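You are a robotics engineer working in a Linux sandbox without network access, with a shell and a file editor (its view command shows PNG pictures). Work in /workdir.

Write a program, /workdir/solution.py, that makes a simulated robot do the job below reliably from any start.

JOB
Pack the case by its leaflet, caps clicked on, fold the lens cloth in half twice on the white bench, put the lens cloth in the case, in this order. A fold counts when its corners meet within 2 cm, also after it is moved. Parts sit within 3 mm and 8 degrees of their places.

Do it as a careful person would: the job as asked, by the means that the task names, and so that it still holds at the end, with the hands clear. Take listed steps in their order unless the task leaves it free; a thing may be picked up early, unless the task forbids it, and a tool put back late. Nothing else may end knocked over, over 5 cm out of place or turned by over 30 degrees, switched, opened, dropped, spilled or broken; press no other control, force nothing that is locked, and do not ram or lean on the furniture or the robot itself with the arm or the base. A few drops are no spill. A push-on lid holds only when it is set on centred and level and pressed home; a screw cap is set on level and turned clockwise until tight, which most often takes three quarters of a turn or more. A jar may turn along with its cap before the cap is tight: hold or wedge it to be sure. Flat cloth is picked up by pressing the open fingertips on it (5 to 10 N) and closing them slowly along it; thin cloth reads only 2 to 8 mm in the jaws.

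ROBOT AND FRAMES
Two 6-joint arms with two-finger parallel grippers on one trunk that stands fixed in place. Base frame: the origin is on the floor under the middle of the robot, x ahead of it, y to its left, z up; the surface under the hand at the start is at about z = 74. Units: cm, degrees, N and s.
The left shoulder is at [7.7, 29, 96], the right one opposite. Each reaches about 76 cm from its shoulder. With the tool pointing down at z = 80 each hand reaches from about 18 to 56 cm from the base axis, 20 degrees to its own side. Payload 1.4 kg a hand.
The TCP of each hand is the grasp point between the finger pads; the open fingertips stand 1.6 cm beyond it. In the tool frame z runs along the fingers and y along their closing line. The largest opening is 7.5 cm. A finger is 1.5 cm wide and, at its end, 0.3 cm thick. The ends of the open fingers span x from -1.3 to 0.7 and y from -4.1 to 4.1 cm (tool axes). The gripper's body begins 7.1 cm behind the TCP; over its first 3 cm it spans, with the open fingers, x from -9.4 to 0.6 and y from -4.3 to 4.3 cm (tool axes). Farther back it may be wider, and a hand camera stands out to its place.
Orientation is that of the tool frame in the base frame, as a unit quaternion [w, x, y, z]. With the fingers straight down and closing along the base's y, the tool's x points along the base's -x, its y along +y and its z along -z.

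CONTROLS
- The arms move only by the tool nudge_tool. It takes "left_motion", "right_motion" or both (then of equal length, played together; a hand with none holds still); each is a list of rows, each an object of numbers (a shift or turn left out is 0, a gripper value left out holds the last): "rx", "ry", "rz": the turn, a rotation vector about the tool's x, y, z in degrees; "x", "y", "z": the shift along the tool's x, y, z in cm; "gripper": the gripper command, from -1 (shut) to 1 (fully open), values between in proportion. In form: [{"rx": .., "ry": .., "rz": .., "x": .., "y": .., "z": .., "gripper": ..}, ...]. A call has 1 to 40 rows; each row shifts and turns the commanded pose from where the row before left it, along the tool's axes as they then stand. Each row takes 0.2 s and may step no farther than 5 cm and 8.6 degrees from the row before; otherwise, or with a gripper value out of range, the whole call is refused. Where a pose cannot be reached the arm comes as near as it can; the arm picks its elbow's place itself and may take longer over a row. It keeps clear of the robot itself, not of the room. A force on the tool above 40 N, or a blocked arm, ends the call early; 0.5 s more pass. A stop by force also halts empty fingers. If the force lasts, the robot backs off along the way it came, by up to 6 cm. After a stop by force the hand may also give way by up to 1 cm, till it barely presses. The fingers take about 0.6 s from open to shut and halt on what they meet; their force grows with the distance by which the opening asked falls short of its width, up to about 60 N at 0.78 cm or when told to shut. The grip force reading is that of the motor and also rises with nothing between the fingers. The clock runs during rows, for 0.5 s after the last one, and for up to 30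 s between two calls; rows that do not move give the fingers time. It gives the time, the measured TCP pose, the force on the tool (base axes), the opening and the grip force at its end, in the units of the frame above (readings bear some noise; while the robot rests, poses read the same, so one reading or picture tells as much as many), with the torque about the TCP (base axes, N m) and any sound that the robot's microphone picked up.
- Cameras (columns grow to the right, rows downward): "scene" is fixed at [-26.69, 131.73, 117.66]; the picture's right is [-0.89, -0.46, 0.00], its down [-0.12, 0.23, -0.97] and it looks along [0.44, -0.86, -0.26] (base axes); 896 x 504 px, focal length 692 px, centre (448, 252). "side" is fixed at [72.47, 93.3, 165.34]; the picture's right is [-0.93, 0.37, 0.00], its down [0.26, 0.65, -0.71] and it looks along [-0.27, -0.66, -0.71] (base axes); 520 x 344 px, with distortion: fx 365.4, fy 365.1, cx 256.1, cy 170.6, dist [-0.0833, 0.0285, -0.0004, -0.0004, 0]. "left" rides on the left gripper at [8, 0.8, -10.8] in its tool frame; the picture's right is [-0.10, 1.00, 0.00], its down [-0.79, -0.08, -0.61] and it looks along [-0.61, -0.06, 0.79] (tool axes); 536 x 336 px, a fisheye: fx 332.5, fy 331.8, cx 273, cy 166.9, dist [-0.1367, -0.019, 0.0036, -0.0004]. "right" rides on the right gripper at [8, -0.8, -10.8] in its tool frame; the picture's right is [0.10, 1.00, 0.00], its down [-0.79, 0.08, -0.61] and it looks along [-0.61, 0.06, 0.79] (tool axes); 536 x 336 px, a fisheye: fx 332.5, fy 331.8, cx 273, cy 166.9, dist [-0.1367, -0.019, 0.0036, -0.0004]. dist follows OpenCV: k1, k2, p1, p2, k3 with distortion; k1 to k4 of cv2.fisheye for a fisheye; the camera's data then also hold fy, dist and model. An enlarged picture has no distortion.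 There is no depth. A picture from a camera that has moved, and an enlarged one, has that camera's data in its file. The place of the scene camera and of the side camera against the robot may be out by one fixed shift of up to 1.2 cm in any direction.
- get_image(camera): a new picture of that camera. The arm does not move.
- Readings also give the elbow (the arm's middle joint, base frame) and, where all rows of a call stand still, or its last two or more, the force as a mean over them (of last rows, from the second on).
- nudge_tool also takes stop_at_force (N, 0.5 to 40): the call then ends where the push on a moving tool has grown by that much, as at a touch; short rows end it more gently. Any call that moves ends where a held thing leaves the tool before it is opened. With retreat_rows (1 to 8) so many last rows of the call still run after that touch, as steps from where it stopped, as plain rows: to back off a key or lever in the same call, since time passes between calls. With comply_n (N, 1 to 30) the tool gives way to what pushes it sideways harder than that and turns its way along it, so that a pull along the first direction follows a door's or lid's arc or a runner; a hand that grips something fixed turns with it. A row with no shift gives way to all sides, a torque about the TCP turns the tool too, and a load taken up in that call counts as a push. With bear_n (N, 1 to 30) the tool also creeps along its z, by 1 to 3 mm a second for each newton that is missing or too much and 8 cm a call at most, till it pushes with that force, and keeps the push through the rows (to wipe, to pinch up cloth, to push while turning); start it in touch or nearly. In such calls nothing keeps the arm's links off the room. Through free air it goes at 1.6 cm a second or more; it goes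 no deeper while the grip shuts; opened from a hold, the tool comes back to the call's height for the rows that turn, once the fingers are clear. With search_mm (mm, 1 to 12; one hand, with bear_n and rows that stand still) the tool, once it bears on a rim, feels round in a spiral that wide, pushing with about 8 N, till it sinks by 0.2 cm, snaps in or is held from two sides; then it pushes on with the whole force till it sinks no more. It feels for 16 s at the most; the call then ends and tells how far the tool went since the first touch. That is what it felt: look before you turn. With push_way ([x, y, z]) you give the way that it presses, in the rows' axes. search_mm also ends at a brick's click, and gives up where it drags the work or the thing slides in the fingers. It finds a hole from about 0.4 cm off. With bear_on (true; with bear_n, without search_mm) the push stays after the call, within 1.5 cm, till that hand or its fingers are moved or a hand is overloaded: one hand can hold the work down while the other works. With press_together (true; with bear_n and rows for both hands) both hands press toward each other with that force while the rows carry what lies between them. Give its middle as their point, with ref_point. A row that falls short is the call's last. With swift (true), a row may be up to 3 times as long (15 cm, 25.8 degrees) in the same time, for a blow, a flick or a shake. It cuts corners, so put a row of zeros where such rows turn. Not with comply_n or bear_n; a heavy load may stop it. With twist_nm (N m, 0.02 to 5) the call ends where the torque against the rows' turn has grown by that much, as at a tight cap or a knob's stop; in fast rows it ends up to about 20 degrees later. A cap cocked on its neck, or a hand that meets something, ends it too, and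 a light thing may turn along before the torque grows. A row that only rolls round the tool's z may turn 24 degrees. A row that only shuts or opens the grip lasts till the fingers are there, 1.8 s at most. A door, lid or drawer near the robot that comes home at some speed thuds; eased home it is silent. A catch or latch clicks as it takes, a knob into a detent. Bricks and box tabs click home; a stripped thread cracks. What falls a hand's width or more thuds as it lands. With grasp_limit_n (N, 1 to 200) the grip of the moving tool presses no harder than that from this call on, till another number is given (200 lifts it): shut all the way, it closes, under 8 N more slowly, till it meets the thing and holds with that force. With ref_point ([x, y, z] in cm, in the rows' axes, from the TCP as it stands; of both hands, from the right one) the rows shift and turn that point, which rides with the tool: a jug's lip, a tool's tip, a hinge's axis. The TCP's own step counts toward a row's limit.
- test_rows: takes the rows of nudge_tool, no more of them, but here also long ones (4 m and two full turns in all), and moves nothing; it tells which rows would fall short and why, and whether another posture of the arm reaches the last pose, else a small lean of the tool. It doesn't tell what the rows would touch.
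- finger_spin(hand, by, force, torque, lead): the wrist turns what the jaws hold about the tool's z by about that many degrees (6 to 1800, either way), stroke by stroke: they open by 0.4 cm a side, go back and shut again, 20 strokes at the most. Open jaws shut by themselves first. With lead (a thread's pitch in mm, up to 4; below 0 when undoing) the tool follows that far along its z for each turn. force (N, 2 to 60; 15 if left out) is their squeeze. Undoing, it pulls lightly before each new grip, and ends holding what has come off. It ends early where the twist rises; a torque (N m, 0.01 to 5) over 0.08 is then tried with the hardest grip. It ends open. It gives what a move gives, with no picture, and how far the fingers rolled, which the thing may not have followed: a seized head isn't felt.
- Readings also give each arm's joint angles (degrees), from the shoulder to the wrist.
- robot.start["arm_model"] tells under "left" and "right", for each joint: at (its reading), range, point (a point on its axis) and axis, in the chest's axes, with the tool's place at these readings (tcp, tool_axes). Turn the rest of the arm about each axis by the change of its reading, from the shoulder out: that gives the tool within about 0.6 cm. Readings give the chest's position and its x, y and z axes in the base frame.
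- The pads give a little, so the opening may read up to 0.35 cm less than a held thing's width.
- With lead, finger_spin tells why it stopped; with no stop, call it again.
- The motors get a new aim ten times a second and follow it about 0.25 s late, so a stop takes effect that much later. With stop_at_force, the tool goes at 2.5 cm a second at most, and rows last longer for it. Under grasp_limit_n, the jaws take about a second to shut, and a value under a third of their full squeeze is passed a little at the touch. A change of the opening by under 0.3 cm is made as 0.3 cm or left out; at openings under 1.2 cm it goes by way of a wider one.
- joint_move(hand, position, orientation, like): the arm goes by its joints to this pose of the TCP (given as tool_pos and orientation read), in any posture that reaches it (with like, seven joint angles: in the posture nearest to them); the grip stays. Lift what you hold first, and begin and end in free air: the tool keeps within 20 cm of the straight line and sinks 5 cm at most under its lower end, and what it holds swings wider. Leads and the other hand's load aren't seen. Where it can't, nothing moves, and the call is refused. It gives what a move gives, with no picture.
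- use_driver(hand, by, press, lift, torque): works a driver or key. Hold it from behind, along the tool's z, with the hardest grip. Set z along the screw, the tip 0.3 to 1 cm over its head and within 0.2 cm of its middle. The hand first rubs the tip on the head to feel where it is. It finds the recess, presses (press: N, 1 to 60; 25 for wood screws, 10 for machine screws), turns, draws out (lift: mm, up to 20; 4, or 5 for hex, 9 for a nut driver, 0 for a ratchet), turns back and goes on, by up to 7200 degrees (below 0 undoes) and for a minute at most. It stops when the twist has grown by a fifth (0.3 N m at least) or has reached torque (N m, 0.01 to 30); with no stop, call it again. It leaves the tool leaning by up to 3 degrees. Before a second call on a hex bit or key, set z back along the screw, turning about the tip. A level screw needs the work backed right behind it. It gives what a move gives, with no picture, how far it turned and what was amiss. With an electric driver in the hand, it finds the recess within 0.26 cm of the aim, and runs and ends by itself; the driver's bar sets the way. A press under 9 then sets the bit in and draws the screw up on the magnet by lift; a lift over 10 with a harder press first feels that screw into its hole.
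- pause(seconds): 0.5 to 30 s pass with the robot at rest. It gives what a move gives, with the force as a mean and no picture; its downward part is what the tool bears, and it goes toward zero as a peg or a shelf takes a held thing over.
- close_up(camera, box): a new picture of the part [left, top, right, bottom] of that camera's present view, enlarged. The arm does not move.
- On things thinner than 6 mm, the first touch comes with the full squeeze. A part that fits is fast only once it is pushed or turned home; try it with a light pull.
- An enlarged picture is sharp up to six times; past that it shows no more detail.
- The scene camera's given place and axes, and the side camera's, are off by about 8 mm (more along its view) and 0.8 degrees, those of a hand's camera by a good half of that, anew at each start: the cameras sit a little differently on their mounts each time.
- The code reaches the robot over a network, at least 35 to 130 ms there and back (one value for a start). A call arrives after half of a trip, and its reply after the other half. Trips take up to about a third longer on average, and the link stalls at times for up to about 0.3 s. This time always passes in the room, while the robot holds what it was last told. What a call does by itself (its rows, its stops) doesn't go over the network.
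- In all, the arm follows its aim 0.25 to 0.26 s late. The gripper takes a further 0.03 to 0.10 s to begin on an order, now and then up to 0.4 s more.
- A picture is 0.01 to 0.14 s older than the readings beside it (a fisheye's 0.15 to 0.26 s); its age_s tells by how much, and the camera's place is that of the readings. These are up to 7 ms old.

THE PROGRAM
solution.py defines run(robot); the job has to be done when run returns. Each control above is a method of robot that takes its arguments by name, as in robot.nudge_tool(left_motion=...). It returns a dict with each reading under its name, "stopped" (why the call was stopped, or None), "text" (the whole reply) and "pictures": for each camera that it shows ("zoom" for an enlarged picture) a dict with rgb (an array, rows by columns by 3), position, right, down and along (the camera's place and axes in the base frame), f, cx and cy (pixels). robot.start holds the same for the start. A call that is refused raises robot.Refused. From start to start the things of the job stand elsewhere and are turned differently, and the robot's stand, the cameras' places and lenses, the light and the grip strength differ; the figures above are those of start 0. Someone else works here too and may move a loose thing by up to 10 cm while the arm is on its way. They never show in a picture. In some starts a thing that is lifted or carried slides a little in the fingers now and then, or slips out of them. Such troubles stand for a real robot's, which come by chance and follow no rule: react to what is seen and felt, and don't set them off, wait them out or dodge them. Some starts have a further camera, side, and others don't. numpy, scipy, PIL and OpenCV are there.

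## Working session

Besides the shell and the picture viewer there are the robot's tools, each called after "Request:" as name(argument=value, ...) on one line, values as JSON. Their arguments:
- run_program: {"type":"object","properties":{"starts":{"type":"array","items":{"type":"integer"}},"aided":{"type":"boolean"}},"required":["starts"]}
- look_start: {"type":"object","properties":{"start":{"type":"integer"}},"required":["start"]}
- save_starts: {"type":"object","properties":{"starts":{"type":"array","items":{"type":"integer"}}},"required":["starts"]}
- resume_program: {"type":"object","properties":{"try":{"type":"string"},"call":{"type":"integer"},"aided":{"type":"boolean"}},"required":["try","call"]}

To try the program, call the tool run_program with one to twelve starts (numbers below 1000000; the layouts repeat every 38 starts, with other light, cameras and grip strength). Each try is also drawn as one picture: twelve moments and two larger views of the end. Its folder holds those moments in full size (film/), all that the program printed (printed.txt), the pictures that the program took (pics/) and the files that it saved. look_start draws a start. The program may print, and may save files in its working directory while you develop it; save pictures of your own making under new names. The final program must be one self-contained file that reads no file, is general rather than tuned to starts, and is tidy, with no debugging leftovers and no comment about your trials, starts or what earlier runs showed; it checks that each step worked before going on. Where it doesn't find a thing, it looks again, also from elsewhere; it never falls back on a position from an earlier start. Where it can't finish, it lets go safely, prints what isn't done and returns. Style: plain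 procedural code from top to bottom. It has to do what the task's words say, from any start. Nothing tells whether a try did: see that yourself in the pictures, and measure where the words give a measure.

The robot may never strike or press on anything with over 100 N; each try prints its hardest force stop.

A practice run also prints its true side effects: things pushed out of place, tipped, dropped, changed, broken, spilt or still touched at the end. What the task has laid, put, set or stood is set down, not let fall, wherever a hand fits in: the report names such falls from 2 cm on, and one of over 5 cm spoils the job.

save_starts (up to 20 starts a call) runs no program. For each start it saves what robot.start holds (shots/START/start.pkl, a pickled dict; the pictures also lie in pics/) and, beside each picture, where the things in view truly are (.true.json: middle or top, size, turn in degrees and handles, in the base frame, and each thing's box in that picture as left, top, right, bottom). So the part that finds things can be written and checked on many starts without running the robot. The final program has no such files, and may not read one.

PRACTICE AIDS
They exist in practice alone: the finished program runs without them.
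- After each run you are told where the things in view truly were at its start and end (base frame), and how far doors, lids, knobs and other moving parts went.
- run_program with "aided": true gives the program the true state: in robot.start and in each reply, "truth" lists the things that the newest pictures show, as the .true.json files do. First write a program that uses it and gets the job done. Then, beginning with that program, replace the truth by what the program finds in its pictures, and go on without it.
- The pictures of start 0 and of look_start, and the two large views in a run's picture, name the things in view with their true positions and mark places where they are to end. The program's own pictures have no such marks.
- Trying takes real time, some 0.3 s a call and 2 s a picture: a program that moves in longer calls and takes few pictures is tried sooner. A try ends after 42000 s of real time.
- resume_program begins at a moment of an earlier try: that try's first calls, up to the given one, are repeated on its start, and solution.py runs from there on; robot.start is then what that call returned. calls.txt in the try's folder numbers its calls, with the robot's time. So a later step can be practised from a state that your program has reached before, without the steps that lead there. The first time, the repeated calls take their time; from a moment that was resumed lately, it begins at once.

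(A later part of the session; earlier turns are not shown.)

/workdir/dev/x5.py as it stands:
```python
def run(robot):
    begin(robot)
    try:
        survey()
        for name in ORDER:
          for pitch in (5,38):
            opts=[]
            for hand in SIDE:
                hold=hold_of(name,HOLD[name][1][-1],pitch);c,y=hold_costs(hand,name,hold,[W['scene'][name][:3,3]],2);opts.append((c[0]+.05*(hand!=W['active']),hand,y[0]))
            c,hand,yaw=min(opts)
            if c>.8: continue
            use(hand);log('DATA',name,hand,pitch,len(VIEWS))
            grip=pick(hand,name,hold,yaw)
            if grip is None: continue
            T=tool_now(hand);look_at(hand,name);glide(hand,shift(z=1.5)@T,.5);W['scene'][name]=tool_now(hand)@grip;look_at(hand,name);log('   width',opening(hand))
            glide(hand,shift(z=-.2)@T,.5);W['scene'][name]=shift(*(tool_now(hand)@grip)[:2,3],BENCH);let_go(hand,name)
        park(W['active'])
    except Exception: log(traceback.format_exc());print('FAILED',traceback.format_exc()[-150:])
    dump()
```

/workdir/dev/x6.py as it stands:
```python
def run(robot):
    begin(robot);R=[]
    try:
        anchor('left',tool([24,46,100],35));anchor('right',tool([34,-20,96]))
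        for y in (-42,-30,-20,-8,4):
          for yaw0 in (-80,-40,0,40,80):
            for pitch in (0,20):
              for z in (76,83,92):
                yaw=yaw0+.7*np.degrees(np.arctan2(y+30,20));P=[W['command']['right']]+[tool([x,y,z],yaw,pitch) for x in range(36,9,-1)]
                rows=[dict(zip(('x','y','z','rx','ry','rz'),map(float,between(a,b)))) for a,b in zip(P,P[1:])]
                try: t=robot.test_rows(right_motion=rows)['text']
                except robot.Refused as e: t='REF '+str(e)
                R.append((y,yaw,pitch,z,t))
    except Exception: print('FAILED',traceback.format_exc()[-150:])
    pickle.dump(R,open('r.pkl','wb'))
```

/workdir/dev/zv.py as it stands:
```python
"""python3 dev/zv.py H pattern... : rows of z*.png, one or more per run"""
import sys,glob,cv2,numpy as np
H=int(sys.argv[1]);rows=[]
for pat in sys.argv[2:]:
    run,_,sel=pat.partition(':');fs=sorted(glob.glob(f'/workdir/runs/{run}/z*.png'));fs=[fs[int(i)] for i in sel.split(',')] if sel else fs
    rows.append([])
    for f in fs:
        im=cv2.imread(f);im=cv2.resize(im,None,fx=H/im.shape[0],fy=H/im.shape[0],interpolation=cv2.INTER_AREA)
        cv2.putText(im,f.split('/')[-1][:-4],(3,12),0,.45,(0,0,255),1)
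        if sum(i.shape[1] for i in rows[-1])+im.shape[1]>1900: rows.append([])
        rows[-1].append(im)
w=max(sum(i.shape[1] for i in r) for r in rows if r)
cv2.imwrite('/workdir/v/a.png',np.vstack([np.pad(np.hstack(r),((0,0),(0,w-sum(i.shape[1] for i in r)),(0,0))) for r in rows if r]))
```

```bash
cd /workdir/dev; cat p2.py p4.py
```

```text
# ---------------------------------------------------------------- pictures

def make_view(hand, picture, white=None):
    """A hand camera's picture in bench-white units, with its optics and the arm's state."""
    rgb = picture['rgb'].astype(np.float32)
    if white is None:
        top = rgb.max(2)
        pale = (rgb.min(2) > .6 * top) & (top > 40)
        white = np.median(rgb[pale & (top >= np.percentile(top[pale], 60))], 0) if pale.any() else np.full(3, 160.)
    axes = Rotation.from_matrix(np.array([picture['right'], picture['down'], picture['along']]).T).as_matrix()
    view = {'hand': hand, 'image': rgb / np.float32(white), 'white': white, 'q': read_joints(hand),
            'steer': steering(hand, read_joints(hand)), 'opening': opening(hand),
            'given': inv(read_pose(hand)) @ pose(axes, picture['position']),
            'f': np.array([picture['f'], picture.get('fy', picture['f'])]),
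            'centre': np.array([picture['cx'], picture['cy']]),
            'dist': picture['dist'] if picture.get('model') == 'fisheye' else None}
    place_view(view)
    return view


def place_view(view):
    """Sets the view's tool and camera pose by the present calibration."""
    view['tool'] = forward(view['hand'], view['q'] + joint_error(view['hand'], view['steer']))
    view['camera'] = view['tool'] @ W['mount'][view['hand']] @ view['given']


def lens(view, angle):
    if view['dist'] is None:
        return np.tan(np.minimum(angle, 1.45))
    k, t = view['dist'], np.minimum(angle, 1.2)
    t2 = t * t
    return t * (1 + t2 * (k[0] + t2 * (k[1] + t2 * (k[2] + t2 * k[3]))))


def project(view, points):
    v = apply(inv(view['camera']), points)
    r = np.hypot(v[..., 0], v[..., 1]) + 1e-9
    return view['centre'] + view['f'] * v[..., :2] * (lens(view, np.arctan2(r, v[..., 2])) / r)[..., None]


def rays(view, pixels):
    n = (pixels - view['centre']) / view['f']
    table = np.linspace(0, 1.2, 600)
    angle = np.interp(norm(n), lens(view, table), table)[..., None]
    return np.concatenate([unit(n) * np.sin(angle), np.cos(angle)], -1) @ view['camera'][:3, :3].T


def in_picture(view, pixels):
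    h, w = view['image'].shape[:2]
    ok = (pixels[..., 0] > 3) & (pixels[..., 0] < w - 4) & (pixels[..., 1] > 3) & (pixels[..., 1] < h - 4)
    return ok if view['dist'] is None else ok & (norm((pixels - view['centre']) / view['f']) < .83)


def sample(image, pixels):
    """The image's values at an array of pixels of any shape."""
    flat = pixels.reshape(-1, 2).astype(np.float32)
    grid = np.pad(flat, ((0, 1024 - len(flat) % 1024), (0, 0))).reshape(-1, 1024, 2)
    values = cv2.remap(image, grid[..., 0], grid[..., 1], cv2.INTER_LINEAR, borderMode=cv2.BORDER_REPLICATE)
    return values.reshape((-1,) + image.shape[2:])[:len(flat)].reshape(pixels.shape[:-1] + image.shape[2:])


def likeness(seen, colour, spread=.09):
    """How well seen colours match a colour, from 0 to 1, allowing for shade."""
    colour = np.asarray(colour, np.float32)
    shade = np.clip((seen * colour).sum(-1) / (colour * colour).sum(-1), .5, 1.25)[..., None]
    return np.exp(-.5 * ((seen / shade - colour) ** 2).sum(-1) / spread ** 2 / 2)


# ---------------------------------------------------------------- what the cameras should see

def hit_convex(origin, directions, planes):
    """Distance along each ray to a convex body given by its planes (normal, offset)."""
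    slope = directions @ planes[:, :3].T
    t = -(planes[:, :3] @ origin + planes[:, 3]) / np.where(abs(slope) < 1e-9, 1e-9, slope)
    enter, leave = np.where(slope < 0, t, 0).max(-1), np.where(slope >= 0, t, np.inf).min(-1)
    return np.where(enter < leave, enter, np.inf)


def box_planes(low, high):
    return np.c_[np.vstack([np.eye(3), -np.eye(3)]), np.r_[-np.array(high), low]]


def hit_case(origin, directions):
    """Distance to the case and the colour there, for rays in the case's frame."""
    t = hit_convex(origin, directions, box_planes([*-CASE_HALF, 0], [*CASE_HALF, CASE_RIM]))
    rim, divider, top, floor = (origin[:2] + directions[:, :2] * (z - origin[2]) / (directions[:, 2:] - 1e-9)
                                for z in (CASE_RIM, DIVIDER, FOAM_TOP, CASE_FLOOR))
    foam = ((abs(rim) < FOAM_MIDDLE + FOAM_HALF).all(1) & (divider[:, 1] > FOAM_MIDDLE[1] - FOAM_HALF[1])
            & (abs(top - FOAM_MIDDLE) < FOAM_HALF).all(1))
    colour = np.where(foam[:, None], COLOUR['foam'], COLOUR['blue'])
    level = np.where(foam, FOAM_TOP, np.nan)
    for x, y, r in POCKET.values():
        inside = foam & (norm(top - [x, y]) < r)
        colour[inside & (norm(floor - [x, y]) < r)] = COLOUR['blue']
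        level[inside] = CASE_FLOOR
    return np.where(np.isnan(level), t, (level - origin[2]) / (directions[:, 2] - 1e-9)), colour


def bands(name):
    """Each band of a round part as the line a * radius + b * height = c, with (a, b) pointing out."""
    step = unit(np.diff(SHAPE[name], axis=0))
    a, b = step[:, 0], -step[:, 1]
    return a, b, a * SHAPE[name][:-1, 1] + b * SHAPE[name][:-1, 0]


def band_colours(name):
    return np.array([COLOUR[p[2]] for p in PROFILE[name][1:]]) * (.6 + .4 * np.maximum(bands(name)[1], 0))[:, None]


def hit_part(name, origin, directions):
    """Distance to a round part and the colour there, for rays in the part's frame."""
    (a, b, c), shape = bands(name), SHAPE[name]
    A, B, C = (directions[:, :2] ** 2).sum(1)[:, None], directions[:, :2] @ origin[:2, None], origin[:2] @ origin[:2]
    u, v = c - b * origin[2], -b * directions[:, 2:]
    square = a * a * (B * B - A * C) - 2 * B * u * v + A * u * u + C * v * v
    t = (u * v - a * a * B - a * np.sqrt(abs(square))) / (a * a * A - v * v + 1e-15)
    at = np.stack([origin[2] + t * directions[:, 2:], np.sqrt(abs(A * t * t + 2 * B * t + C))], -1) - shape[:-1]
    step = np.diff(shape, axis=0)
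    along = (at * step).sum(-1) / (step * step).sum(-1)
    on = (square >= 0) & (t > 0) & (along >= 0) & (along <= 1) & (abs(at[..., 1] * a + at[..., 0] * b) < 1e-3)
    t = np.where(on, t, np.inf)
    return t.min(1), band_colours(name)[t.argmin(1)]


def hidden_by_hand(view, directions, distance=np.inf):
    """Which rays meet the fingers or the palm, taken a little larger than they are, before the distance."""
    if 'hulls' not in view:
        view['hulls'] = [box_planes([-9.5, -7, -12], [1, 7, -6])]
        for s in (1, -1):
            corners = [[x, s * (view['opening'] / 2 + y), z] for z, xs, ys in
                       ((1.8, (.9, -1), (-.1, .5)), (-7.3, (1, -9.6), (-.1, 2.9))) for x in xs for y in ys]
            view['hulls'].append(ConvexHull(corners).equations)
    origin, local = apply(inv(view['tool']), view['camera'][:3, 3]), directions @ view['tool'][:3, :3]
    return np.min([hit_convex(origin, local, planes) for planes in view['hulls']], 0) < distance


def expect(view, pixels, scene):
    """For each pixel the index of the thing seen (-1 bench, -2 unknown) and its colour."""
    directions, origin = rays(view, pixels), view['camera'][:3, 3]
    nearest, index, colour = np.full(len(pixels), np.inf), np.full(len(pixels), -1), np.ones((len(pixels), 3))
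    for i, (name, T) in enumerate(scene.items()):
        o, d = apply(inv(T), origin), directions @ T[:3, :3]
        near = np.flatnonzero(norm(np.cross(d, o - [0, 0, 3])) < (20 if name == 'case' else 6.5))
        if len(near):
            t, c = hit_case(o, d[near]) if name == 'case' else hit_part(name, o, d[near])
            closer = t < nearest[near]
            nearest[near[closer]], index[near[closer]], colour[near[closer]] = t[closer], i, c[closer]
    index[hidden_by_hand(view, directions, nearest) | ~in_picture(view, pixels)] = -2
    return index, colour


def line_points(a, b, spacing):
    """Points along a line, each with its direction."""
    a, b = np.array(a, float), np.array(b, float)
    n = max(1, round(norm(b - a) / spacing))
    return np.c_[a + np.outer((np.arange(n) + .5) / n, b - a), np.tile(unit(b - a), (n, 1))]


def ring_points(x, y, z, r, spacing):
    t = np.linspace(0, 2 * np.pi, max(8, round(2 * np.pi * r / spacing)), endpoint=False)
    return np.c_[x + r * np.cos(t), y + r * np.sin(t), z + 0 * t, -np.sin(t), np.cos(t), 0 * t]


def model_edges(name, eye):
    """Points and directions of all edges that a thing may show to an eye, in the thing's frame."""
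    edges = []
    if name == 'case':
        square = np.array([[1, -1], [1, 1], [-1, 1], [-1, -1]])
        outer, inner = CASE_HALF * square, FOAM_MIDDLE + FOAM_HALF * square
        for corners, heights in ((outer, [CASE_RIM] * 4), (outer, [0] * 4), (inner, [FOAM_TOP] * 4),
                                 (inner, [DIVIDER] + [CASE_RIM] * 3)):
            edges += [line_points([*corners[i - 1], z], [*corners[i], z], .5) for i, z in enumerate(heights)]
        edges += [ring_points(x, y, z, r, .3) for x, y, r in POCKET.values() for z in (FOAM_TOP, CASE_FLOOR)]
        return np.vstack(edges)
    shape = SHAPE[name]
    edges += [ring_points(0, 0, z, r, .15) for z, r in shape if r > 0]
    for low, high, a, b, c in zip(shape[:-1], shape[1:], *bands(name)):
        if a * norm(eye[:2]) > abs(c - b * eye[2]):
            for s in (1, -1):
                t = np.arctan2(eye[1], eye[0]) + s * np.arccos((c - b * eye[2]) / (a * norm(eye[:2])))
                edges.append(line_points(*([r * np.cos(t), r * np.sin(t), z] for z, r in (low, high)), .15))
    return np.vstack(edges)


# ---------------------------------------------------------------- fitting things to pictures

def measure_edges(view, name, scene, reach):
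    """Seeks the thing's visible edges within reach (cm) of where they should be.

    Gives each edge point's miss (cm), how that changes with the thing's pose, and whether an edge was seen.
    """
    T, eye = scene[name], view['camera'][:3, 3]
    edges = model_edges(name, apply(inv(T), eye))
    pixels = project(view, apply(T, edges[:, :3]))
    across = unit(project(view, apply(T, edges[:, :3] + .01 * edges[:, 3:])) - pixels)[:, ::-1] * [1, -1]
    scale = view['f'][0] / norm(apply(T, edges[:, :3]) - eye)
    probes = pixels + np.array([-2.5, -.15, .15, 2.5])[:, None, None] * across
    index, colour = expect(view, probes.reshape(-1, 2), scene)
    index, colour = index.reshape(4, -1), colour.reshape(4, -1, 3)
    keep = ((index > -2).all(0) & (index[1:3] == list(scene).index(name)).any(0) & (norm(colour[1] - colour[2]) > .1)
            & (norm(colour[0] - colour[1]) < .15) & (norm(colour[2] - colour[3]) < .15))
    if not keep.any():
        return np.zeros(0), np.zeros((0, 6)), np.zeros(0, bool)
    points, pixels, across, scale = edges[keep, :3], pixels[keep], across[keep], scale[keep]
    before, after = colour[1, keep, None], colour[2, keep, None]
    span = np.clip(reach * np.median(scale), 2.5, 60)
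    s = np.arange(-span - 2.5, span + 2.6, .5)
    line, along = pixels[:, None] + s[:, None] * across[:, None], across[:, None, ::-1] * [1, -1]
    strip = cv2.GaussianBlur(sum(sample(view['image'], line + k * along) for k in (-1.2, 0, 1.2)) / 3, (5, 1), 1)
    contrast, slope = after - before, strip[:, 7:-3] - strip[:, 3:-7]
    # Where the two sides differ only by shade or gloss, either may be the brighter one.
    sure = (norm(unit(after) - unit(before)) > .1) | (abs(np.log(norm(after) / norm(before))) > 1)
    rise = np.where(sure, (slope * unit(contrast - .75 * contrast.mean(-1, keepdims=True))).sum(-1), norm(slope))
    merit, s = rise, s[5:-5]
    if span > 5:
        wrong = ((strip[:, :-10] - before) ** 2).sum(-1) + ((strip[:, 10:] - after) ** 2).sum(-1)
        cap = np.where(sure, .4 * norm(contrast), .1)
        merit = (np.minimum(rise, cap) + .05 * rise) * np.exp(-wrong * sure / .4 - .5 * (s / span) ** 2)
    rows, best = np.arange(len(points)), np.clip(merit.argmax(1), 1, len(s) - 2)
    left, peak, right = rise[rows, best - 1], rise[rows, best], rise[rows, best + 1]
    miss = s[best] + .5 * np.clip(.5 * (left - right) / np.minimum(left - 2 * peak + right, -1e-6), -1, 1)
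    change = np.stack([((project(view, apply(T @ twist(d), points)) - pixels) * across).sum(1) / .01
                       for d in .01 * np.eye(6)], 1)
    return miss / scale, change / scale[:, None], peak > .025 + .05 * (norm(contrast) * sure)[:, 0]


def fit(views, name, guess, spread, reaches):
    """Moves a thing from the guess, within the spread of its six coordinates, till its edges match the views.

    Gives the pose, the share and the number of edge points that match, and the weight matrix of the pose.
    """
    scene, prior = {**W['scene'], name: guess}, np.diag(np.array(spread, float) ** -2)
    for reach in reaches:
        miss, change, seen = (np.concatenate(m) for m in zip(*(measure_edges(v, name, scene, reach) for v in views)))
        noise, drift, step = .02 + .12 * reach, between(guess, scene[name]), np.zeros(6)
        for power in (1, 1, 1, 2, 2, 2):
            weight = seen / (1 + ((miss - change @ step) / (2 * noise)) ** 2) ** power / noise ** 2 / 8
            information = change.T @ (change * weight[:, None])
            step = np.linalg.solve(information + prior, change.T @ (weight * miss) - prior @ drift)
        scene[name] = scene[name] @ twist(step)
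    matched = (seen & (abs(miss - change @ step) < .1)).sum()
    return scene[name], matched / max(len(miss), 1), matched, information


# ---------------------------------------------------------------- finding things

FINGERTIPS = np.array([[.6, 3.98, 1.5], [.6, -3.98, 1.5]])
ON_BENCH = np.array([1.5, 1.5, .001, .001, .001, .001])     # how far the six coordinates of a standing part may be off
ANY_CASE = np.array([5, 5, 2, 5, 5, 8])
SAME_CASE = np.array([.2, .2, .15, .35, .35, .35])


def look(hand):
    view = make_view(hand, W['robot'].get_image(camera=hand)['pictures'][hand])
    W['last view'][hand] = view
    return view


def close_look(view, middle, radius):
    """An enlarged picture of a ball around the middle, taken from where the view was taken."""
    h, w = view['image'].shape[:2]
    half = min(view['f'][0] * radius / norm(middle - view['camera'][:3, 3]), h / 2 - 1)
    u, v = np.clip(project(view, middle), half, [w - half, h - half])
    box = [int(u - half), int(v - half), int(u + half), int(v + half)]
    return make_view(view['hand'], W['robot'].close_up(camera=view['hand'], box=box)['pictures']['zoom'], view['white'])


def usable(view, pixels):
    """Which pixels show the room rather than the hand."""
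    if 'free' not in view:
        h, w = view['image'].shape[:2]
        grid = np.mgrid[1:h + 2:3, 1:w + 2:3][::-1].transpose(1, 2, 0).astype(float)
        view['free'] = ~hidden_by_hand(view, rays(view, grid))
    cell = np.clip(pixels // 3, 0, np.array(view['free'].shape[::-1]) - 1).astype(int)
    return in_picture(view, pixels) & view['free'][cell[..., 1], cell[..., 0]]


def grid_points(xs, ys, z=BENCH):
    x, y = np.meshgrid(xs, ys, indexing='ij')
    return np.stack([x.ravel(), y.ravel(), np.full(x.size, z)], 1)


def search_case(view):
    """The place and turn at which the bay, the foam and the bench around them match best."""
    bay = grid_points(np.linspace(-8, 8, 4), np.linspace(-14, 1, 4), CASE_FLOOR)
    foam = grid_points([-8.7, -3.1, 3.1, 8.5], [4.3, 9.6, 15], FOAM_TOP)
    around = np.array([[x, y, 0] for x in (-12, 0, 12) for y in (-19, -7, 7, 19) if x or abs(y) > 9])
    colours = np.array([COLOUR['blue']] * len(bay) + [COLOUR['foam']] * len(foam) + [(1, 1, 1)] * len(around))
    places, best = grid_points(np.arange(32, 82, 1.2), np.arange(-55, 35, 1.2)), []
    for yaw in range(-30, 31, 10):
        pixels = project(view, places[:, None] + np.vstack([bay, foam, around]) @ rot([0, 0, yaw]).T)
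        score = ((likeness(sample(view['image'], pixels), colours) - .4) * usable(view, pixels)).sum(1)
        best.append((score.max() - abs(yaw) / 20, pose(rot([0, 0, yaw]), places[score.argmax()])))
    return max(best, key=lambda entry: entry[0])[1]


def see_case(view):
    """The case as this view shows it, with the weight matrix of that pose; None if it is not seen well."""
    for attempt in range(2):
        if attempt or 'case' in W['scene']:
            guess = search_case(view) if attempt else W['scene']['case']
            T, share, count, information = fit([view], 'case', guess, ANY_CASE, (3, 3, 2, 1, .5, .3, .15, .15))
            if share > .55 and count > 90:
                return T, information
    return None


def align(view):
    """Takes out what is left of the arm's error in this view, by the case's edges."""
    T, share, count, _ = fit([view], 'case', W['scene']['case'], SAME_CASE, (.8, .4, .2, .15))
    if share > .5 and count > 40:
        correction = W['scene']['case'] @ inv(T)
        view['tool'], view['camera'] = correction @ view['tool'], correction @ view['camera']


def see_fingertips(views):
    """Pixels of the two open fingertips: the ends of what stays dark in all of a hand's views."""
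    bright = cv2.GaussianBlur(np.max([np.minimum(v['image'].max(2), .8) for v in views], 0), (0, 0), .6)
    dark = cv2.resize(bright, None, fx=4, fy=4, interpolation=cv2.INTER_CUBIC) < .55
    labels = cv2.connectedComponents(dark.astype(np.uint8))[1]
    tips = []
    for tip in FINGERTIPS:
        u, v = (4 * project(views[0], apply(views[0]['tool'], tip + [0, tip[1] / 5, -3.5]))).astype(int)
        left = max(u - 200, 0)
        near = labels[v - 40:v + 40, left:u + 200]
        rows, columns = np.nonzero(labels[:, left:u + 200] == np.bincount(near[near > 0], minlength=1).argmax())
        tips.append([(left + columns[rows < rows.min() + 6].mean() + .5) / 4 - .5, rows.min() / 4 - .5])
    return np.array(tips)


def calibrate(sightings, tips):
    """Finds the joints' errors, the cameras' mounts and the case's place that best explain the sightings."""
    prior = np.r_[np.tile([.5, .8, 1, 4, 2.5, 2.5, 2, 1.2, .8, .6, .4, .6, .4, .4, .4], 2), 50, 50, 30]
    roots = [np.linalg.cholesky(np.linalg.inv(np.linalg.inv(information + 1e-6 * np.eye(6))
                                              + np.diag([.08] * 3 + [.2] * 3) ** 2)).T for _, _, information in sightings]
    first, home = W['scene']['case'], joints_for('left', tool([32, 13, 96]))

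    def misfits(x):
        groups = []
        for hand, part in zip(SIDE, x[:30].reshape(2, 15)):
            W['offset'][hand], W['drift'][hand], W['mount'][hand] = part[:6], part[6:9], twist(part[9:])
            near_home = forward(hand, home + part[:6])[:3, 3] + part[6:9] - forward(hand, home)[:3, 3]
            groups.append(np.r_[near_home / .6, 0, 0, 0])
        W['scene']['case'] = first @ twist(np.r_[x[30:32], 0, 0, 0, x[32]])
        for (view, seen, _), root in zip(sightings, roots):
            place_view(view)
            groups.append(root @ between(seen, inv(view['camera']) @ W['scene']['case']))
        for view, pixels in tips:
            place_view(view)
            groups.append(np.r_[(project(view, apply(view['tool'], FINGERTIPS)) - pixels).ravel() / 1.5, 0, 0])
        return np.array(groups)

    x = np.zeros(33)
    for turn in range(7 if tips else 3):
        r = misfits(x)
        J = np.stack([(misfits(x + d) - r) / .01 for d in .01 * np.eye(33)], -1).reshape(-1, 33)
        weight = np.repeat(1 / (1 + (turn > 1) * (r * r).sum(1) / 25), 6)
        x = x - np.linalg.solve(J.T @ (J * weight[:, None]) + np.diag(prior ** -2), J.T @ (weight * r.ravel()) + x / prior ** 2)
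    return norm(misfits(x))


def part_score(view, name, places):
    """How much the view looks like the part standing at each place, and how much of it is in sight there."""
    shape, (a, b, _), colours = SHAPE[name], bands(name), band_colours(name)
    eye = view['camera'][:3, 3] - places - [0, 0, shape[:, 0].max() / 2]
    toward, (up, out) = unit(eye * [1, 1, 0]), (unit(eye)[:, 2:], norm(unit(eye)[:, :2])[:, None])
    aside = toward[:, [1, 0, 2]] * [-1, 1, 1]

    def spots(z, r, angle):
        return (places[:, None] + (r * np.cos(angle))[..., None] * toward[:, None]
                + (r * np.sin(angle))[..., None] * aside[:, None] + z[..., None] * [0, 0, 1])

    z, r = (shape[1:] + shape[:-1]).T / 2
    area = norm(np.diff(shape, axis=0)) * r
    band = np.repeat(np.flatnonzero((area > .06 * area.sum()) & (a > -.5)), 3)
    angle = np.resize([-1, 0, 1], len(band)) * np.where(a[band] > .5, .8, 2.1)
    pixels = project(view, spots(z[band], r[band], angle))
    weight = area[band] * np.maximum(a[band] * np.cos(angle) * out + b[band] * up, 0) * np.where(a[band] > .5, 1, 1.8)
    free = weight * usable(view, pixels)
    inside = (likeness(sample(view['image'], pixels), colours[band]) * free).sum(1) / (free.sum(1) + 1e-6)

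    angle = np.arange(12) * np.pi / 6 + np.pi / 12
    rise, wide = -np.cos(angle) * out, np.hypot(np.cos(angle) * up, np.sin(angle))
    outer = (rise[..., None] * shape[:, 0] + wide[..., None] * shape[:, 1]).argmax(-1)
    rim = spots(shape[outer, 0], shape[outer, 1], np.arctan2(np.sin(angle), np.cos(angle) * up))
    normal = spots(rise, wide, np.arctan2(np.sin(angle), np.cos(angle) * up)) - places[:, None]
    pixels = project(view, rim + np.array([-.3, .3])[:, None, None, None] * normal)
    step = np.minimum(norm(np.diff(sample(view['image'], pixels), axis=0)[0]) / .25, 1)
    seen = usable(view, pixels).all(0)
    outline = (step * seen).sum(1) / (seen.sum(1) + 1e-6)
    return inside * outline, free.sum(1) / weight.sum(1) * seen.mean(1) * np.minimum(1, 35 / norm(eye)) ** 2


def combined_score(views, name, places):
    total, sight = np.zeros(len(places)), np.zeros(len(places))
    for view in views:
        near = usable(view, project(view, places + [0, 0, 1.5])) & (norm(places - view['camera'][:3, 3]) < 55)
        if near.any():
            score, share = part_score(view, name, places[near])
            total[near] += score * share
            sight[near] += share
    return total / (sight + .1)


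def bench_places(middle=None, radius=None):
    """Places where a loose part could stand: around the case, or within a radius of a point."""
    case = W['scene']['case']
    places = apply(case, grid_points(np.arange(-32, 13, .4), np.arange(-40, 45, .4), 0))
    free = (abs(apply(inv(case), places)[:, :2]) > CASE_HALF + 1).any(1) & (places[:, 0] > 14)
    return places[free if middle is None else free & (norm(places[:, :2] - middle[:2]) < radius)]


def find_parts(views, names, places):
    """Puts those of the parts into the scene that the views show standing at one of the places."""
    for name in names:
        W['scene'].pop(name, None)
    scores = {name: combined_score(views, name, places) for name in names}
    while scores and len(places):
        for other, T in W['scene'].items():
            for name in scores if other in SHAPE else ():
                scores[name][norm(places[:, :2] - T[:2, 3]) < SHAPE[other][0, 1] + SHAPE[name][0, 1] - .3] = 0
        name = max(scores, key=lambda n: scores[n].max())
        score = scores.pop(name)
        if score.max() > .3:
            W['scene'][name] = fit(views, name, shift(*places[score.argmax()]), ON_BENCH, (.5, .3, .15))[0]


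def best_view(hands, targets, need):
    """The hand and pose that show most of what is still needed at the target points, and what they show of each."""
    best, middle = (0, None, None, None), np.average(targets, axis=0, weights=need + 1e-6)
    spots = [np.r_[middle[:2] + (x, y), z] for x in (-20, -10, 0, 10) for y in range(-30, 31, 10) for z in (92, 100)]
    poses = np.array([tool(p, yaw, pitch) for p in spots for yaw in range(-90, 91, 30) for pitch in (-35, -20, -5, 10)])
    for hand in hands:
        view = W['open view'][hand]
        fine = poses[(joint_room(hand, poses) > 4) & (poses[:, 1, 3] * SIDE[hand] > -22)]
        cloud = placed_points(fine, hand_points(FULL_OPEN)[::3])
        fine = fine[(cloud[..., 2] > floor_under(cloud, 3) + 3).all(1)]
        if len(fine):
            local = np.einsum('nji,nkj->nki', fine[:, :3, :3], targets - fine[:, None, :3, 3])
            sight = (fine @ inv(view['tool']) @ view['camera'])[:, None, :3, 3] - targets
            worth = (usable(view, project(view, apply(view['tool'], local))) * np.minimum(1, 33 / norm(sight)) ** 2
                     * np.minimum(1, unit(sight)[..., 2] / .75) ** 2)
            i = (worth @ need).argmax()
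            best = max(best, (worth[i] @ need, hand, fine[i], worth[i]), key=lambda entry: entry[0])
    if best[1] is None:
        raise Trouble('no hand can look at the place')
    return best[1:]


def use(hand):
    """Gets the other hand out of the way."""
    if W['active'] not in (None, hand):
        park(W['active'])
    W['active'] = hand


def survey():
    """Looks over the bench, calibrates both arms on the case and finds the parts."""
    sightings, views = [], []

    def sight(hand, T):
        travel(hand, T, FULL_OPEN)
        view = W['open view'][hand] = look(hand)
        views.append(view)
        seen = see_case(view)
        if seen:
            W['scene'].setdefault('case', pose(rot([0, 0, np.degrees(seen[0][1, 0])]), [*seen[0][:2, 3], BENCH]))
            sightings.append((view, inv(view['camera']) @ seen[0], seen[1]))
            calibrate(sightings, [])
        return seen

    for hand in SIDE:
        anchor(hand, tool([28, 20 * SIDE[hand], 101]))
    park('left')
    for hand in ('right', 'left'):
        use(hand)
        s = SIDE[hand]
        for y, yaw in ((-22, 0), (-5, 30), (-38, -10)):
            if 'case' not in W['scene']:
                sight(hand, tool([31, y, 97], yaw, 3))
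        if 'case' not in W['scene']:
            raise Trouble('the case is not in sight')
        case = W['scene']['case']
        for x, y, yaw, pitch in (((-18, -8, 15, 12), (-11, 9, 45, 20), (-10, 9, -20, 20), (-15, 6, 20, 33)) if s < 0 else
                                 ((-20, 22, -30, 12), (-12, 15, -70, 20), (-12, 15, -5, 20), (-15, 15, -30, 33))):
            for T in (case @ tool([x - back, y, 14.5], yaw, pitch) for back in (0, 4, 8)):
                if joint_room(hand, T) > 3 and route(hand, tool_now(hand), T, FULL_OPEN):
                    sight(hand, T)
                    break
        targets = apply(case, grid_points(np.arange(-31, 9, 3), np.arange(-40, 41, 4), 2))
        targets = targets[(abs(apply(inv(case), targets)[:, :2]) > CASE_HALF).any(1)]
        need = np.where(s * (targets[:, 1] - case[1, 3]) > -10, 1.0, .2)
        for _ in range(3):
            _, T, worth = best_view([hand], targets, need)
            sight(hand, T)
            need = need * (1 - .8 * worth)
    calibrate(sightings, [(W['open view'][h], see_fingertips([v for v in views if v['hand'] == h])) for h in SIDE])
    for view in views:
        place_view(view)
        align(view)
    find_parts(views, list(SHAPE), bench_places())
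    return views
```

```bash
cd /workdir; for s in 23 11 5; do echo == $s; grep -v -e '   fit' -e settle runs/032_start$s/log.txt | cut -c1-200; done; python3 dev/zv.py 200 032_start11 032_start5
```

```text
== 23
    reach 0.48 0.32 [47.25 21.5 ] 80.0
look rect [50.   27.27] [73.76 27.9  28.35] 2
    strip 0.26
    right 180.0 None
    right 90.0 1.03
    right -90.0 -0.76
    left 180.0 -0.63
    left 90.0 0.84
    left -90.0 -0.06
    fold [51.87 18.76] 75.0 1.0 [ 0. 35.  0.] [12. 15.  0.]
   pinched adj [24.9 28.2 24.9 28.1] diag 38.2 36.9 mean [50.8 28.  74.1]
      w 0.19 0.19
   corners F1 [[45.1, 36.4], [36.7, 9.6], [37.4, 9.3], [47.7, 33.4]]
   F1 adj [ 4.  28.1  0.8 26.2] diag 28.2 26.2 mean [41.7 22.2 74.3]
strip rect [47.04 20.49] [72.9  28.58 14.28] 4
   expected [47.25 20.  ] 165 call 71
    again 0.56 left 342.9 [ 0. 15.  0.] [47.25  9.16] 0.0 1.0
    left 0.0 0.43
    left 180.0 None
    left 90.0 0.67
    left -90.0 0.62
   pinched adj [ 3.6 21.8  2.3 23.2] diag 23.9 21.2 mean [41.4 22.8 74.1]
      w 0.21 3.57
   up adj [4.4 4.4 3.  3.8] diag 6.0 2.3 mean [41.3 23.8 78.4]
      w 0.21 3.57
there [[41.7, 30.1, 79.3], [41.5, 25.7, 78.8], [42.7, 26.0, 76.1], [43.1, 25.9, 79.9]] open 0.08 top 92.5 gaps [4.5 4.4 3.  3.8]
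   there adj [4.5 4.4 3.  3.8] diag 5.3 2.0 mean [42.2 26.9 78.5]
      w 0.21 3.57
   corners F2 [[39.7, 20.3], [41.0, 18.4], [43.2, 22.6], [43.2, 18.8]]
   F2 adj [3.8 2.3 4.7 3.8] diag 4.2 2.2 mean [41.8 20.  74.1]
packet rect [47.68 14.62] [98.13 15.52 14.95] 2
   expected [47.25 14.  ] 0 call 87
Traceback (most recent call last):
  File "solution.py", line 1697, in run
    stow(Q);local('END');park('right');spread('end',True)
    ~~~~^^^
  File "solution.py", line 1601, in stow
    take_yaw, lean, end, yaw, side = cheapest(options, 'bring the cloth to the case')
                                     ~~~~~~~~^^^^^^^^^^^^^^^^^^^^^^^^^^^^^^^^^^^^^^^^
  File "solution.py", line 1367, in cheapest
    raise Trouble('there is no way to ' + what)
<run_path>.Trouble: there is no way to bring the cloth to the case

== 11
    reach 0.23 0.17 [50.5 18.5] 80.0
look rect [52.01 21.36] [78.57 28.45 28.16] 4
    strip 0.14
    right 180.0 -0.01
    right 90.0 -0.79
    right -90.0 0.07
    left 180.0 -0.08
    left 90.0 0.5
    left -90.0 -0.1
    fold [51.58 10.77] 75.0 1.0 [ 0. 35.  0.] [0. 5. 0.]
   pinched adj [24.6 28.2 25.  28.2] diag 38.0 37.1 mean [50.7 20.9 74.1]
      w 0.19 0.19
   corners F1 [[42.5, 27.3], [35.0, 0.2], [35.4, -0.1], [44.1, 26.7]]
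   F1 adj [ 1.7 28.1  0.5 28.2] diag 28.3 28.0 mean [39.2 13.5 74.1]
strip rect [46.18 12.52] [72.68 28.38 14.31] 4
   expected [47. 12.] 165 call 75
    again 0.11 left 342.68 [ 0. 15.  0.] [41.76  3.37] -15.0 1.0
    left 0.0 -0.34
    left 180.0 None
    left 90.0 0.02
    left -90.0 0.39
   pinched adj [ 4.  21.5  1.4 25.2] diag 22.7 24.1 mean [39.  13.3 74.1]
      w 0.25 3.56
   up adj [4.6 5.  2.  1.6] diag 5.5 3.1 mean [40.4 12.8 77.1]
      w 0.25 3.56
there [[40.4, 23.6, 78.8], [39.1, 18.1, 78.6], [40.1, 17.9, 76.9], [40.6, 19.3, 76.2]] open 0.09 top 92.3 gaps [5.  5.7 2.  1.6]
   there adj [5.  5.7 2.  1.6] diag 6.0 3.1 mean [40.  19.7 77.6]
      w 0.25 3.56
   corners F2 [[35.5, 15.4], [37.0, 10.7], [39.3, 14.2], [39.9, 15.7]]
   F2 adj [4.4 4.9 4.2 1.6] diag 4.0 5.8 mean [37.9 14.  74.1]
packet rect [43.42  8.62] [85.6  15.41 16.01] 3
   expected [43.  8.] -15 call 93
    stow 0.02 -4.4 [ 0. 15.  0.] [ 52.99 -34.82] -1.05 1.0
    right 0.0 0.16
    right 180.0 None
    right -90.0 0.94
   pinched adj [4.9 4.2 4.4 1.7] diag 4.1 6.0 mean [38.  13.4 74.1]
      w 7.5 0.34
   up adj [4.7 6.  0.7 2.6] diag 5.3 3.2 mean [40.4  4.5 75.9]
      w 7.5 0.34
there [[46.3, -23.0, 76.7], [52.0, -24.9, 76.8], [51.3, -24.7, 76.7], [50.6, -22.4, 75.2]] open 0.11 top 90.1 gaps [4.6 6.  0.7 2.8]
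   there adj [4.6 6.  0.7 2.8] diag 5.3 3.3 mean [ 50.  -23.8  76.4]
      w 7.5 0.34
laid [[46.1, -26.3, 74.6], [52.1, -28.3, 74.8], [50.9, -27.9, 74.7], [50.8, -24.5, 74.6]] open 0.2 top 79.5 gaps [5.  6.3 1.3 3.4]
   laid adj [5.  6.3 1.3 3.4] diag 5.1 4.0 mean [ 50.  -26.8  74.7]
      w 7.5 0.34
   corners END [[45.5, -25.2], [52.1, -28.2], [50.4, -27.1], [50.1, -23.6]]
   END adj [4.9 7.3 2.  3.5] diag 5.3 5.0 mean [ 49.5 -26.   74.7]
end [[45.5, -25.2, 74.8], [52.1, -28.2, 74.6], [50.4, -27.1, 74.6], [50.1, -23.6, 74.7]] open 0.25 top 78.2 gaps [4.9 7.3 2.  3.5]
   end adj [4.9 7.3 2.  3.5] diag 5.3 5.0 mean [ 49.5 -26.   74.7]
== 5
    reach 1.1 0.25 [44.  24.5] 90.0
    reach 0.07 0.07 [42.93 24.34] 93.18
look rect [42.93 24.34] [93.18 28.5  28.89] 4
    strip 0.13
    right 180.0 -0.03
    right 90.0 0.64
    right -90.0 -0.22
    left 180.0 -0.04
    left 90.0 1.14
    left -90.0 -0.01
    fold [49.42 20.  ] 90.0 1.0 [ 0. 25.  0.] [ 0. 15.  0.]
   pinched adj [24.6 28.1 24.9 28.2] diag 37.8 37.2 mean [43.1 24.4 74.1]
      w 0.17 0.18
   corners F1 [[36.9, 34.1], [37.7, 6.0], [38.2, 5.7], [37.9, 33.9]]
   F1 adj [ 1.  28.1  0.6 28.2] diag 28.4 27.9 mean [37.7 19.9 74.1]
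strip rect [43.82 20.  ] [90.57 28.14 14.14] 2
   expected [44.5 20. ] 180 call 85
    again 0.27 left 360.57 [ 0. 15.  0.] [43.73  9.43] 15.0 1.0
    left 0.0 -0.41
    left 180.0 None
    left 90.0 0.19
    left -90.0 0.57
   pinched adj [ 2.  22.9  1.4 25.3] diag 24.3 23.9 mean [38.4 19.8 74.1]
      w 0.22 3.58
   up adj [5.2 6.  2.7 3.6] diag 5.9 4.6 mean [39.3 18.2 77.1]
      w 0.22 3.58
there [[33.4, 25.3, 78.0], [35.0, 20.0, 78.7], [35.6, 20.9, 75.8], [37.4, 23.5, 76.8]] open 0.1 top 92.6 gaps [4.5 5.6 3.1 3.3]
   there adj [4.5 5.6 3.1 3.3] diag 5.4 4.6 mean [35.4 22.4 77.3]
      w 0.22 3.58
   corners F2 [[34.1, 19.2], [36.6, 13.9], [34.7, 19.9], [36.4, 20.6]]
   F2 adj [2.7 5.9 6.3 1.8] diag 1.0 6.7 mean [35.4 18.4 74.2]
packet rect [42.58 14.22] [101.31  14.8   14.45] 4
   expected [42.5 14. ] 15 call 105
    stow 0.11 11.31 [ 0. 25.  0.] [ 52.76 -25.24] -0.33 1.0
    right 0.0 None
    right 180.0 None
    right -90.0 0.35
   pinched adj [3.6 4.5 6.4 2.1] diag 2.4 6.3 mean [35.8 17.4 74.2]
      w 7.5 0.37
   up adj [3.9 4.  5.1 2.9] diag 3.3 5.8 mean [39.  11.  76.4]
      w 7.5 0.36
there [[47.2, -11.0, 78.2], [46.9, -14.5, 79.7], [47.7, -12.0, 75.4], [50.6, -11.3, 76.5]] open 0.11 top 90.7 gaps [3.8 3.8 5.  3.2]
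   there adj [3.8 3.8 5.  3.2] diag 3.0 5.8 mean [ 48.1 -12.2  77.4]
      w 7.5 0.37
laid [[46.3, -16.3, 75.3], [47.2, -19.9, 74.5], [47.4, -14.7, 74.6], [49.9, -14.7, 75.0]] open 0.21 top 79.6 gaps [4.  3.8 5.2 2.5]
   laid adj [4.  3.8 5.2 2.5] diag 2.1 5.9 mean [ 47.7 -16.4  74.8]
      w 7.5 0.37
   corners END [[46.6, -15.0], [47.2, -19.9], [47.4, -14.7], [49.7, -14.4]]
   END adj [3.2 5.  5.2 2.3] diag 1.0 6.0 mean [ 47.7 -16.   74.8]
end [[46.6, -15.0, 75.1], [47.2, -19.9, 74.5], [47.4, -14.7, 74.6], [49.7, -14.4, 74.8]] open 0.24 top 77.5 gaps [3.2 5.  5.2 2.3]
   end adj [3.2 5.  5.2 2.3] diag 1.0 6.0 mean [ 47.7 -16.   74.8]
```

```bash
cd /workdir/dev; python3 -c "import mujoco" 2>&1 | tail -1; grep -n -A1 '^def ' p8_old.py | grep '"""' | cut -c1-170; wc -l x5.py x6.py x7.py x8.py x9.py; ls ../runs | tr '\n' ' '; for r in 029 031; do grep -v -e '   fit' -e settle ../runs/${r}_*/log.txt | cut -c1-170 | head -24; done
```

```text
10-    """Tool poses with the fingertips at the points, facing the other hand along the line, but for the leans."""
19-    """For each point the cost of the easiest lean at which the hand keeps clear and to its own side, and that lean."""
35-    """Where the fingertips are when the held edge lies along the line, this far ahead of the middles."""
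47-    """The middle and line with the lowest cost around which the bench is free from near to far ahead."""
64-    """Pushes the cloth over the bench with both fingertips, till its middle lies at the goal."""
99-    """Presses each hand's open fingertips on the cloth at its pose and closes them along it; tells whether all hold."""
120-    """Pinches the cloth at both ends of the line across its middle. Gives each hand's lean."""
141-    """Brings the fingertips of both hands to the points together."""
155-    """Lifts the cloth by its midline, so that the halves hang together, and draws it down flat on the bench."""
  19 x5.py
  15 x6.py
  31 x7.py
  38 x8.py
  20 x9.py
 123 total
003_start4 004_start4 005_start12 006_start4 007_start4 008_start2 008_start21 008_start3 008_start4 009_start35 009_start4 010_start3 010_start4 011_start1 011_start18 011_start28 011_start30 011_start31 011_start6 012_start28 013_start6 014_start1 014_start18 014_start30 014_start31 014_start53 014_start6 014_start66 014_start70 015_start1 015_start18 015_start70 016_start18 017_start12 017_start4 018_start12 018_start9 019_start3 019_start4 020_start10 020_start21 020_start3 020_start6 021_start21 022_start118 022_start4 022_start42 022_start80 023_start118 023_start4 023_start42 023_start80 024_start102 024_start140 024_start26 024_start64 025_start26 025_start45 025_start64 025_start7 026_start11 026_start14 026_start23 026_start8 027_start23 028_start23 029_start23 030_start23 031_start23 032_start11 032_start14 032_start23 032_start4 032_start5 032_start8 pinched 6 [[58.6, 12.7, 74.1], [35.8, 10.2, 74.1], [35.8, 9.7, 74.2], [57.2, 11.8, 74.1]] open 0.45 top 77.4 gaps [ 1.7 22.9  0.5 21.5]
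   tips [46.33 17.49 73.7 ] 0.23 [-3.3  1.1  1.3]
up [[48.1, 11.4, 79.0], [46.3, 9.6, 79.4], [46.3, 9.6, 78.9], [48.6, 10.2, 80.9]] open 0.09 top 93.2 gaps [2.3 2.6 0.5 3.1]
   tips [46.37 17.7  89.71] 0.23 [-1.4  0.6 -3.3]
mid [[47.0, 11.2, 74.2], [46.5, 9.9, 74.1], [45.8, 9.4, 74.1], [45.7, 10.7, 75.2]] open 0.13 top 87.5 gaps [1.7 1.4 0.9 1.7]
   tips [43.78 17.59 83.98] 0.23 [ 8.6 -2.5 -1.8]
laid [[45.7, 12.3, 74.3], [45.5, 10.7, 74.2], [45.3, 9.9, 74.1], [44.3, 11.4, 74.3]] open 0.28 top 77.5 gaps [1.7 1.6 0.8 1.8]
   tips [33.84 17.65 74.92] 0.23 [ 1.3 -0.8  2.8]
up [[49.1, 11.4, 79.3], [49.4, 9.6, 79.9], [45.8, 9.2, 79.4], [49.1, 10.3, 81.1]] open 0.07 top 93.5 gaps [2.1 1.9 3.7 3.9]
   tips [46.41 17.64 89.82] 0.23 [-9.   2.4 -2.7]
mid [[47.7, 11.5, 74.1], [47.1, 9.9, 74.1], [45.6, 10.0, 74.1], [46.5, 10.8, 75.2]] open 0.14 top 87.4 gaps [1.8 1.7 1.5 1.6]
   tips [43.98 17.65 84.02] 0.23 [ 7.7 -2.7 -1.7]
laid [[45.6, 12.3, 74.3], [45.3, 10.5, 74.1], [45.1, 10.1, 74.1], [44.3, 11.5, 74.3]] open 0.28 top 77.4 gaps [1.5 1.8 0.4 1.6]
   tips [33.8  17.78 74.85] 0.23 [1.5 0.8 0.1]
rel [[45.6, 12.3, 74.3], [45.4, 10.5, 74.1], [45.1, 10.1, 74.1], [44.3, 11.5, 74.3]] open 0.29 top 76.3 gaps [1.5 1.8 0.5 1.6]
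   tips [30.69 17.72 81.61] 2.04 [ 1.4  0.9 -3.7]
w 0.25
   up adj [2.3 2.2 0.5 3.1] diag 2.1 2.7 mean [47.7 10.5 79.4]
   laid adj [2.  1.6 1.8 1.8] diag 3.3 1.5 mean [47.3 11.  74.2]
rel [[48.1, 12.5, 74.3], [47.9, 10.9, 74.1], [46.8, 9.5, 74.1], [46.6, 11.3, 74.3]] open 0.3 top 76.4 gaps [1.9 1.6 1.8 1.8]
   rel adj [1.9 1.6 1.8 1.8] diag 3.3 1.4 mean [47.4 11.  74.2]
edge -0.621660686808476
0 1 4.2 0 w 0.46
   pinched adj [1.9 1.5 1.9 2. ] diag 3.2 1.7 mean [46.9 11.5 74.2]
up [[48.2, 11.4, 80.4], [47.5, 11.0, 79.5], [47.3, 11.6, 78.6], [48.0, 10.5, 82.1]] open 0.09 top 92.8 gaps [1.9 1.2 1.1 3.7]
   up adj [1.9 1.2 1.1 3.7] diag 2.0 2.7 mean [47.8 11.1 80.2]
   laid adj [1.7 0.8 0.5 2.1] diag 1.2 2.2 mean [47.  11.6 74.2]
rel [[47.0, 12.2, 74.3], [47.7, 11.9, 74.2], [47.7, 11.3, 74.1], [45.7, 11.3, 74.2]] open 0.27 top 76.6 gaps [1.6 0.8 0.6 2. ]
   rel adj [1.6 0.8 0.6 2. ] diag 1.2 2.1 mean [47.  11.7 74.2]
edge -0.4835959331805851
1 1 4.2 0 w 0.53
   pinched adj [1.4 1.  0.8 2.7] diag 1.7 2.2 mean [46.2 11.9 74.2]
up [[48.3, 12.0, 81.5], [46.6, 12.4, 80.1], [46.4, 12.1, 79.0], [49.5, 11.8, 83.1]] open 0.1 top 93.0 gaps [2.  2.2 1.2 5.1]
   up adj [2.  2.2 1.2 5.1] diag 3.1 4.2 mean [47.7 12.1 80.9]
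   laid adj [1.1 1.2 0.8 2.6] diag 1.8 1.8 mean [45.8 12.  74.2]
rel [[45.8, 12.7, 74.3], [46.1, 11.6, 74.2], [47.0, 11.4, 74.1], [45.1, 12.2, 74.3]] open 0.28 top 76.5 gaps [0.9 1.1 0.9 2.1]
   rel adj [0.9 1.1 0.9 2.1] diag 1.8 1.2 mean [46.  12.  74.2]
edge -1.712007787420238
2 0 4.2 1.2 w 0.27
   pinched adj [1.  1.2 1.1 2.5] diag 1.9 1.5 mean [45.6 12.6 74.2]
```

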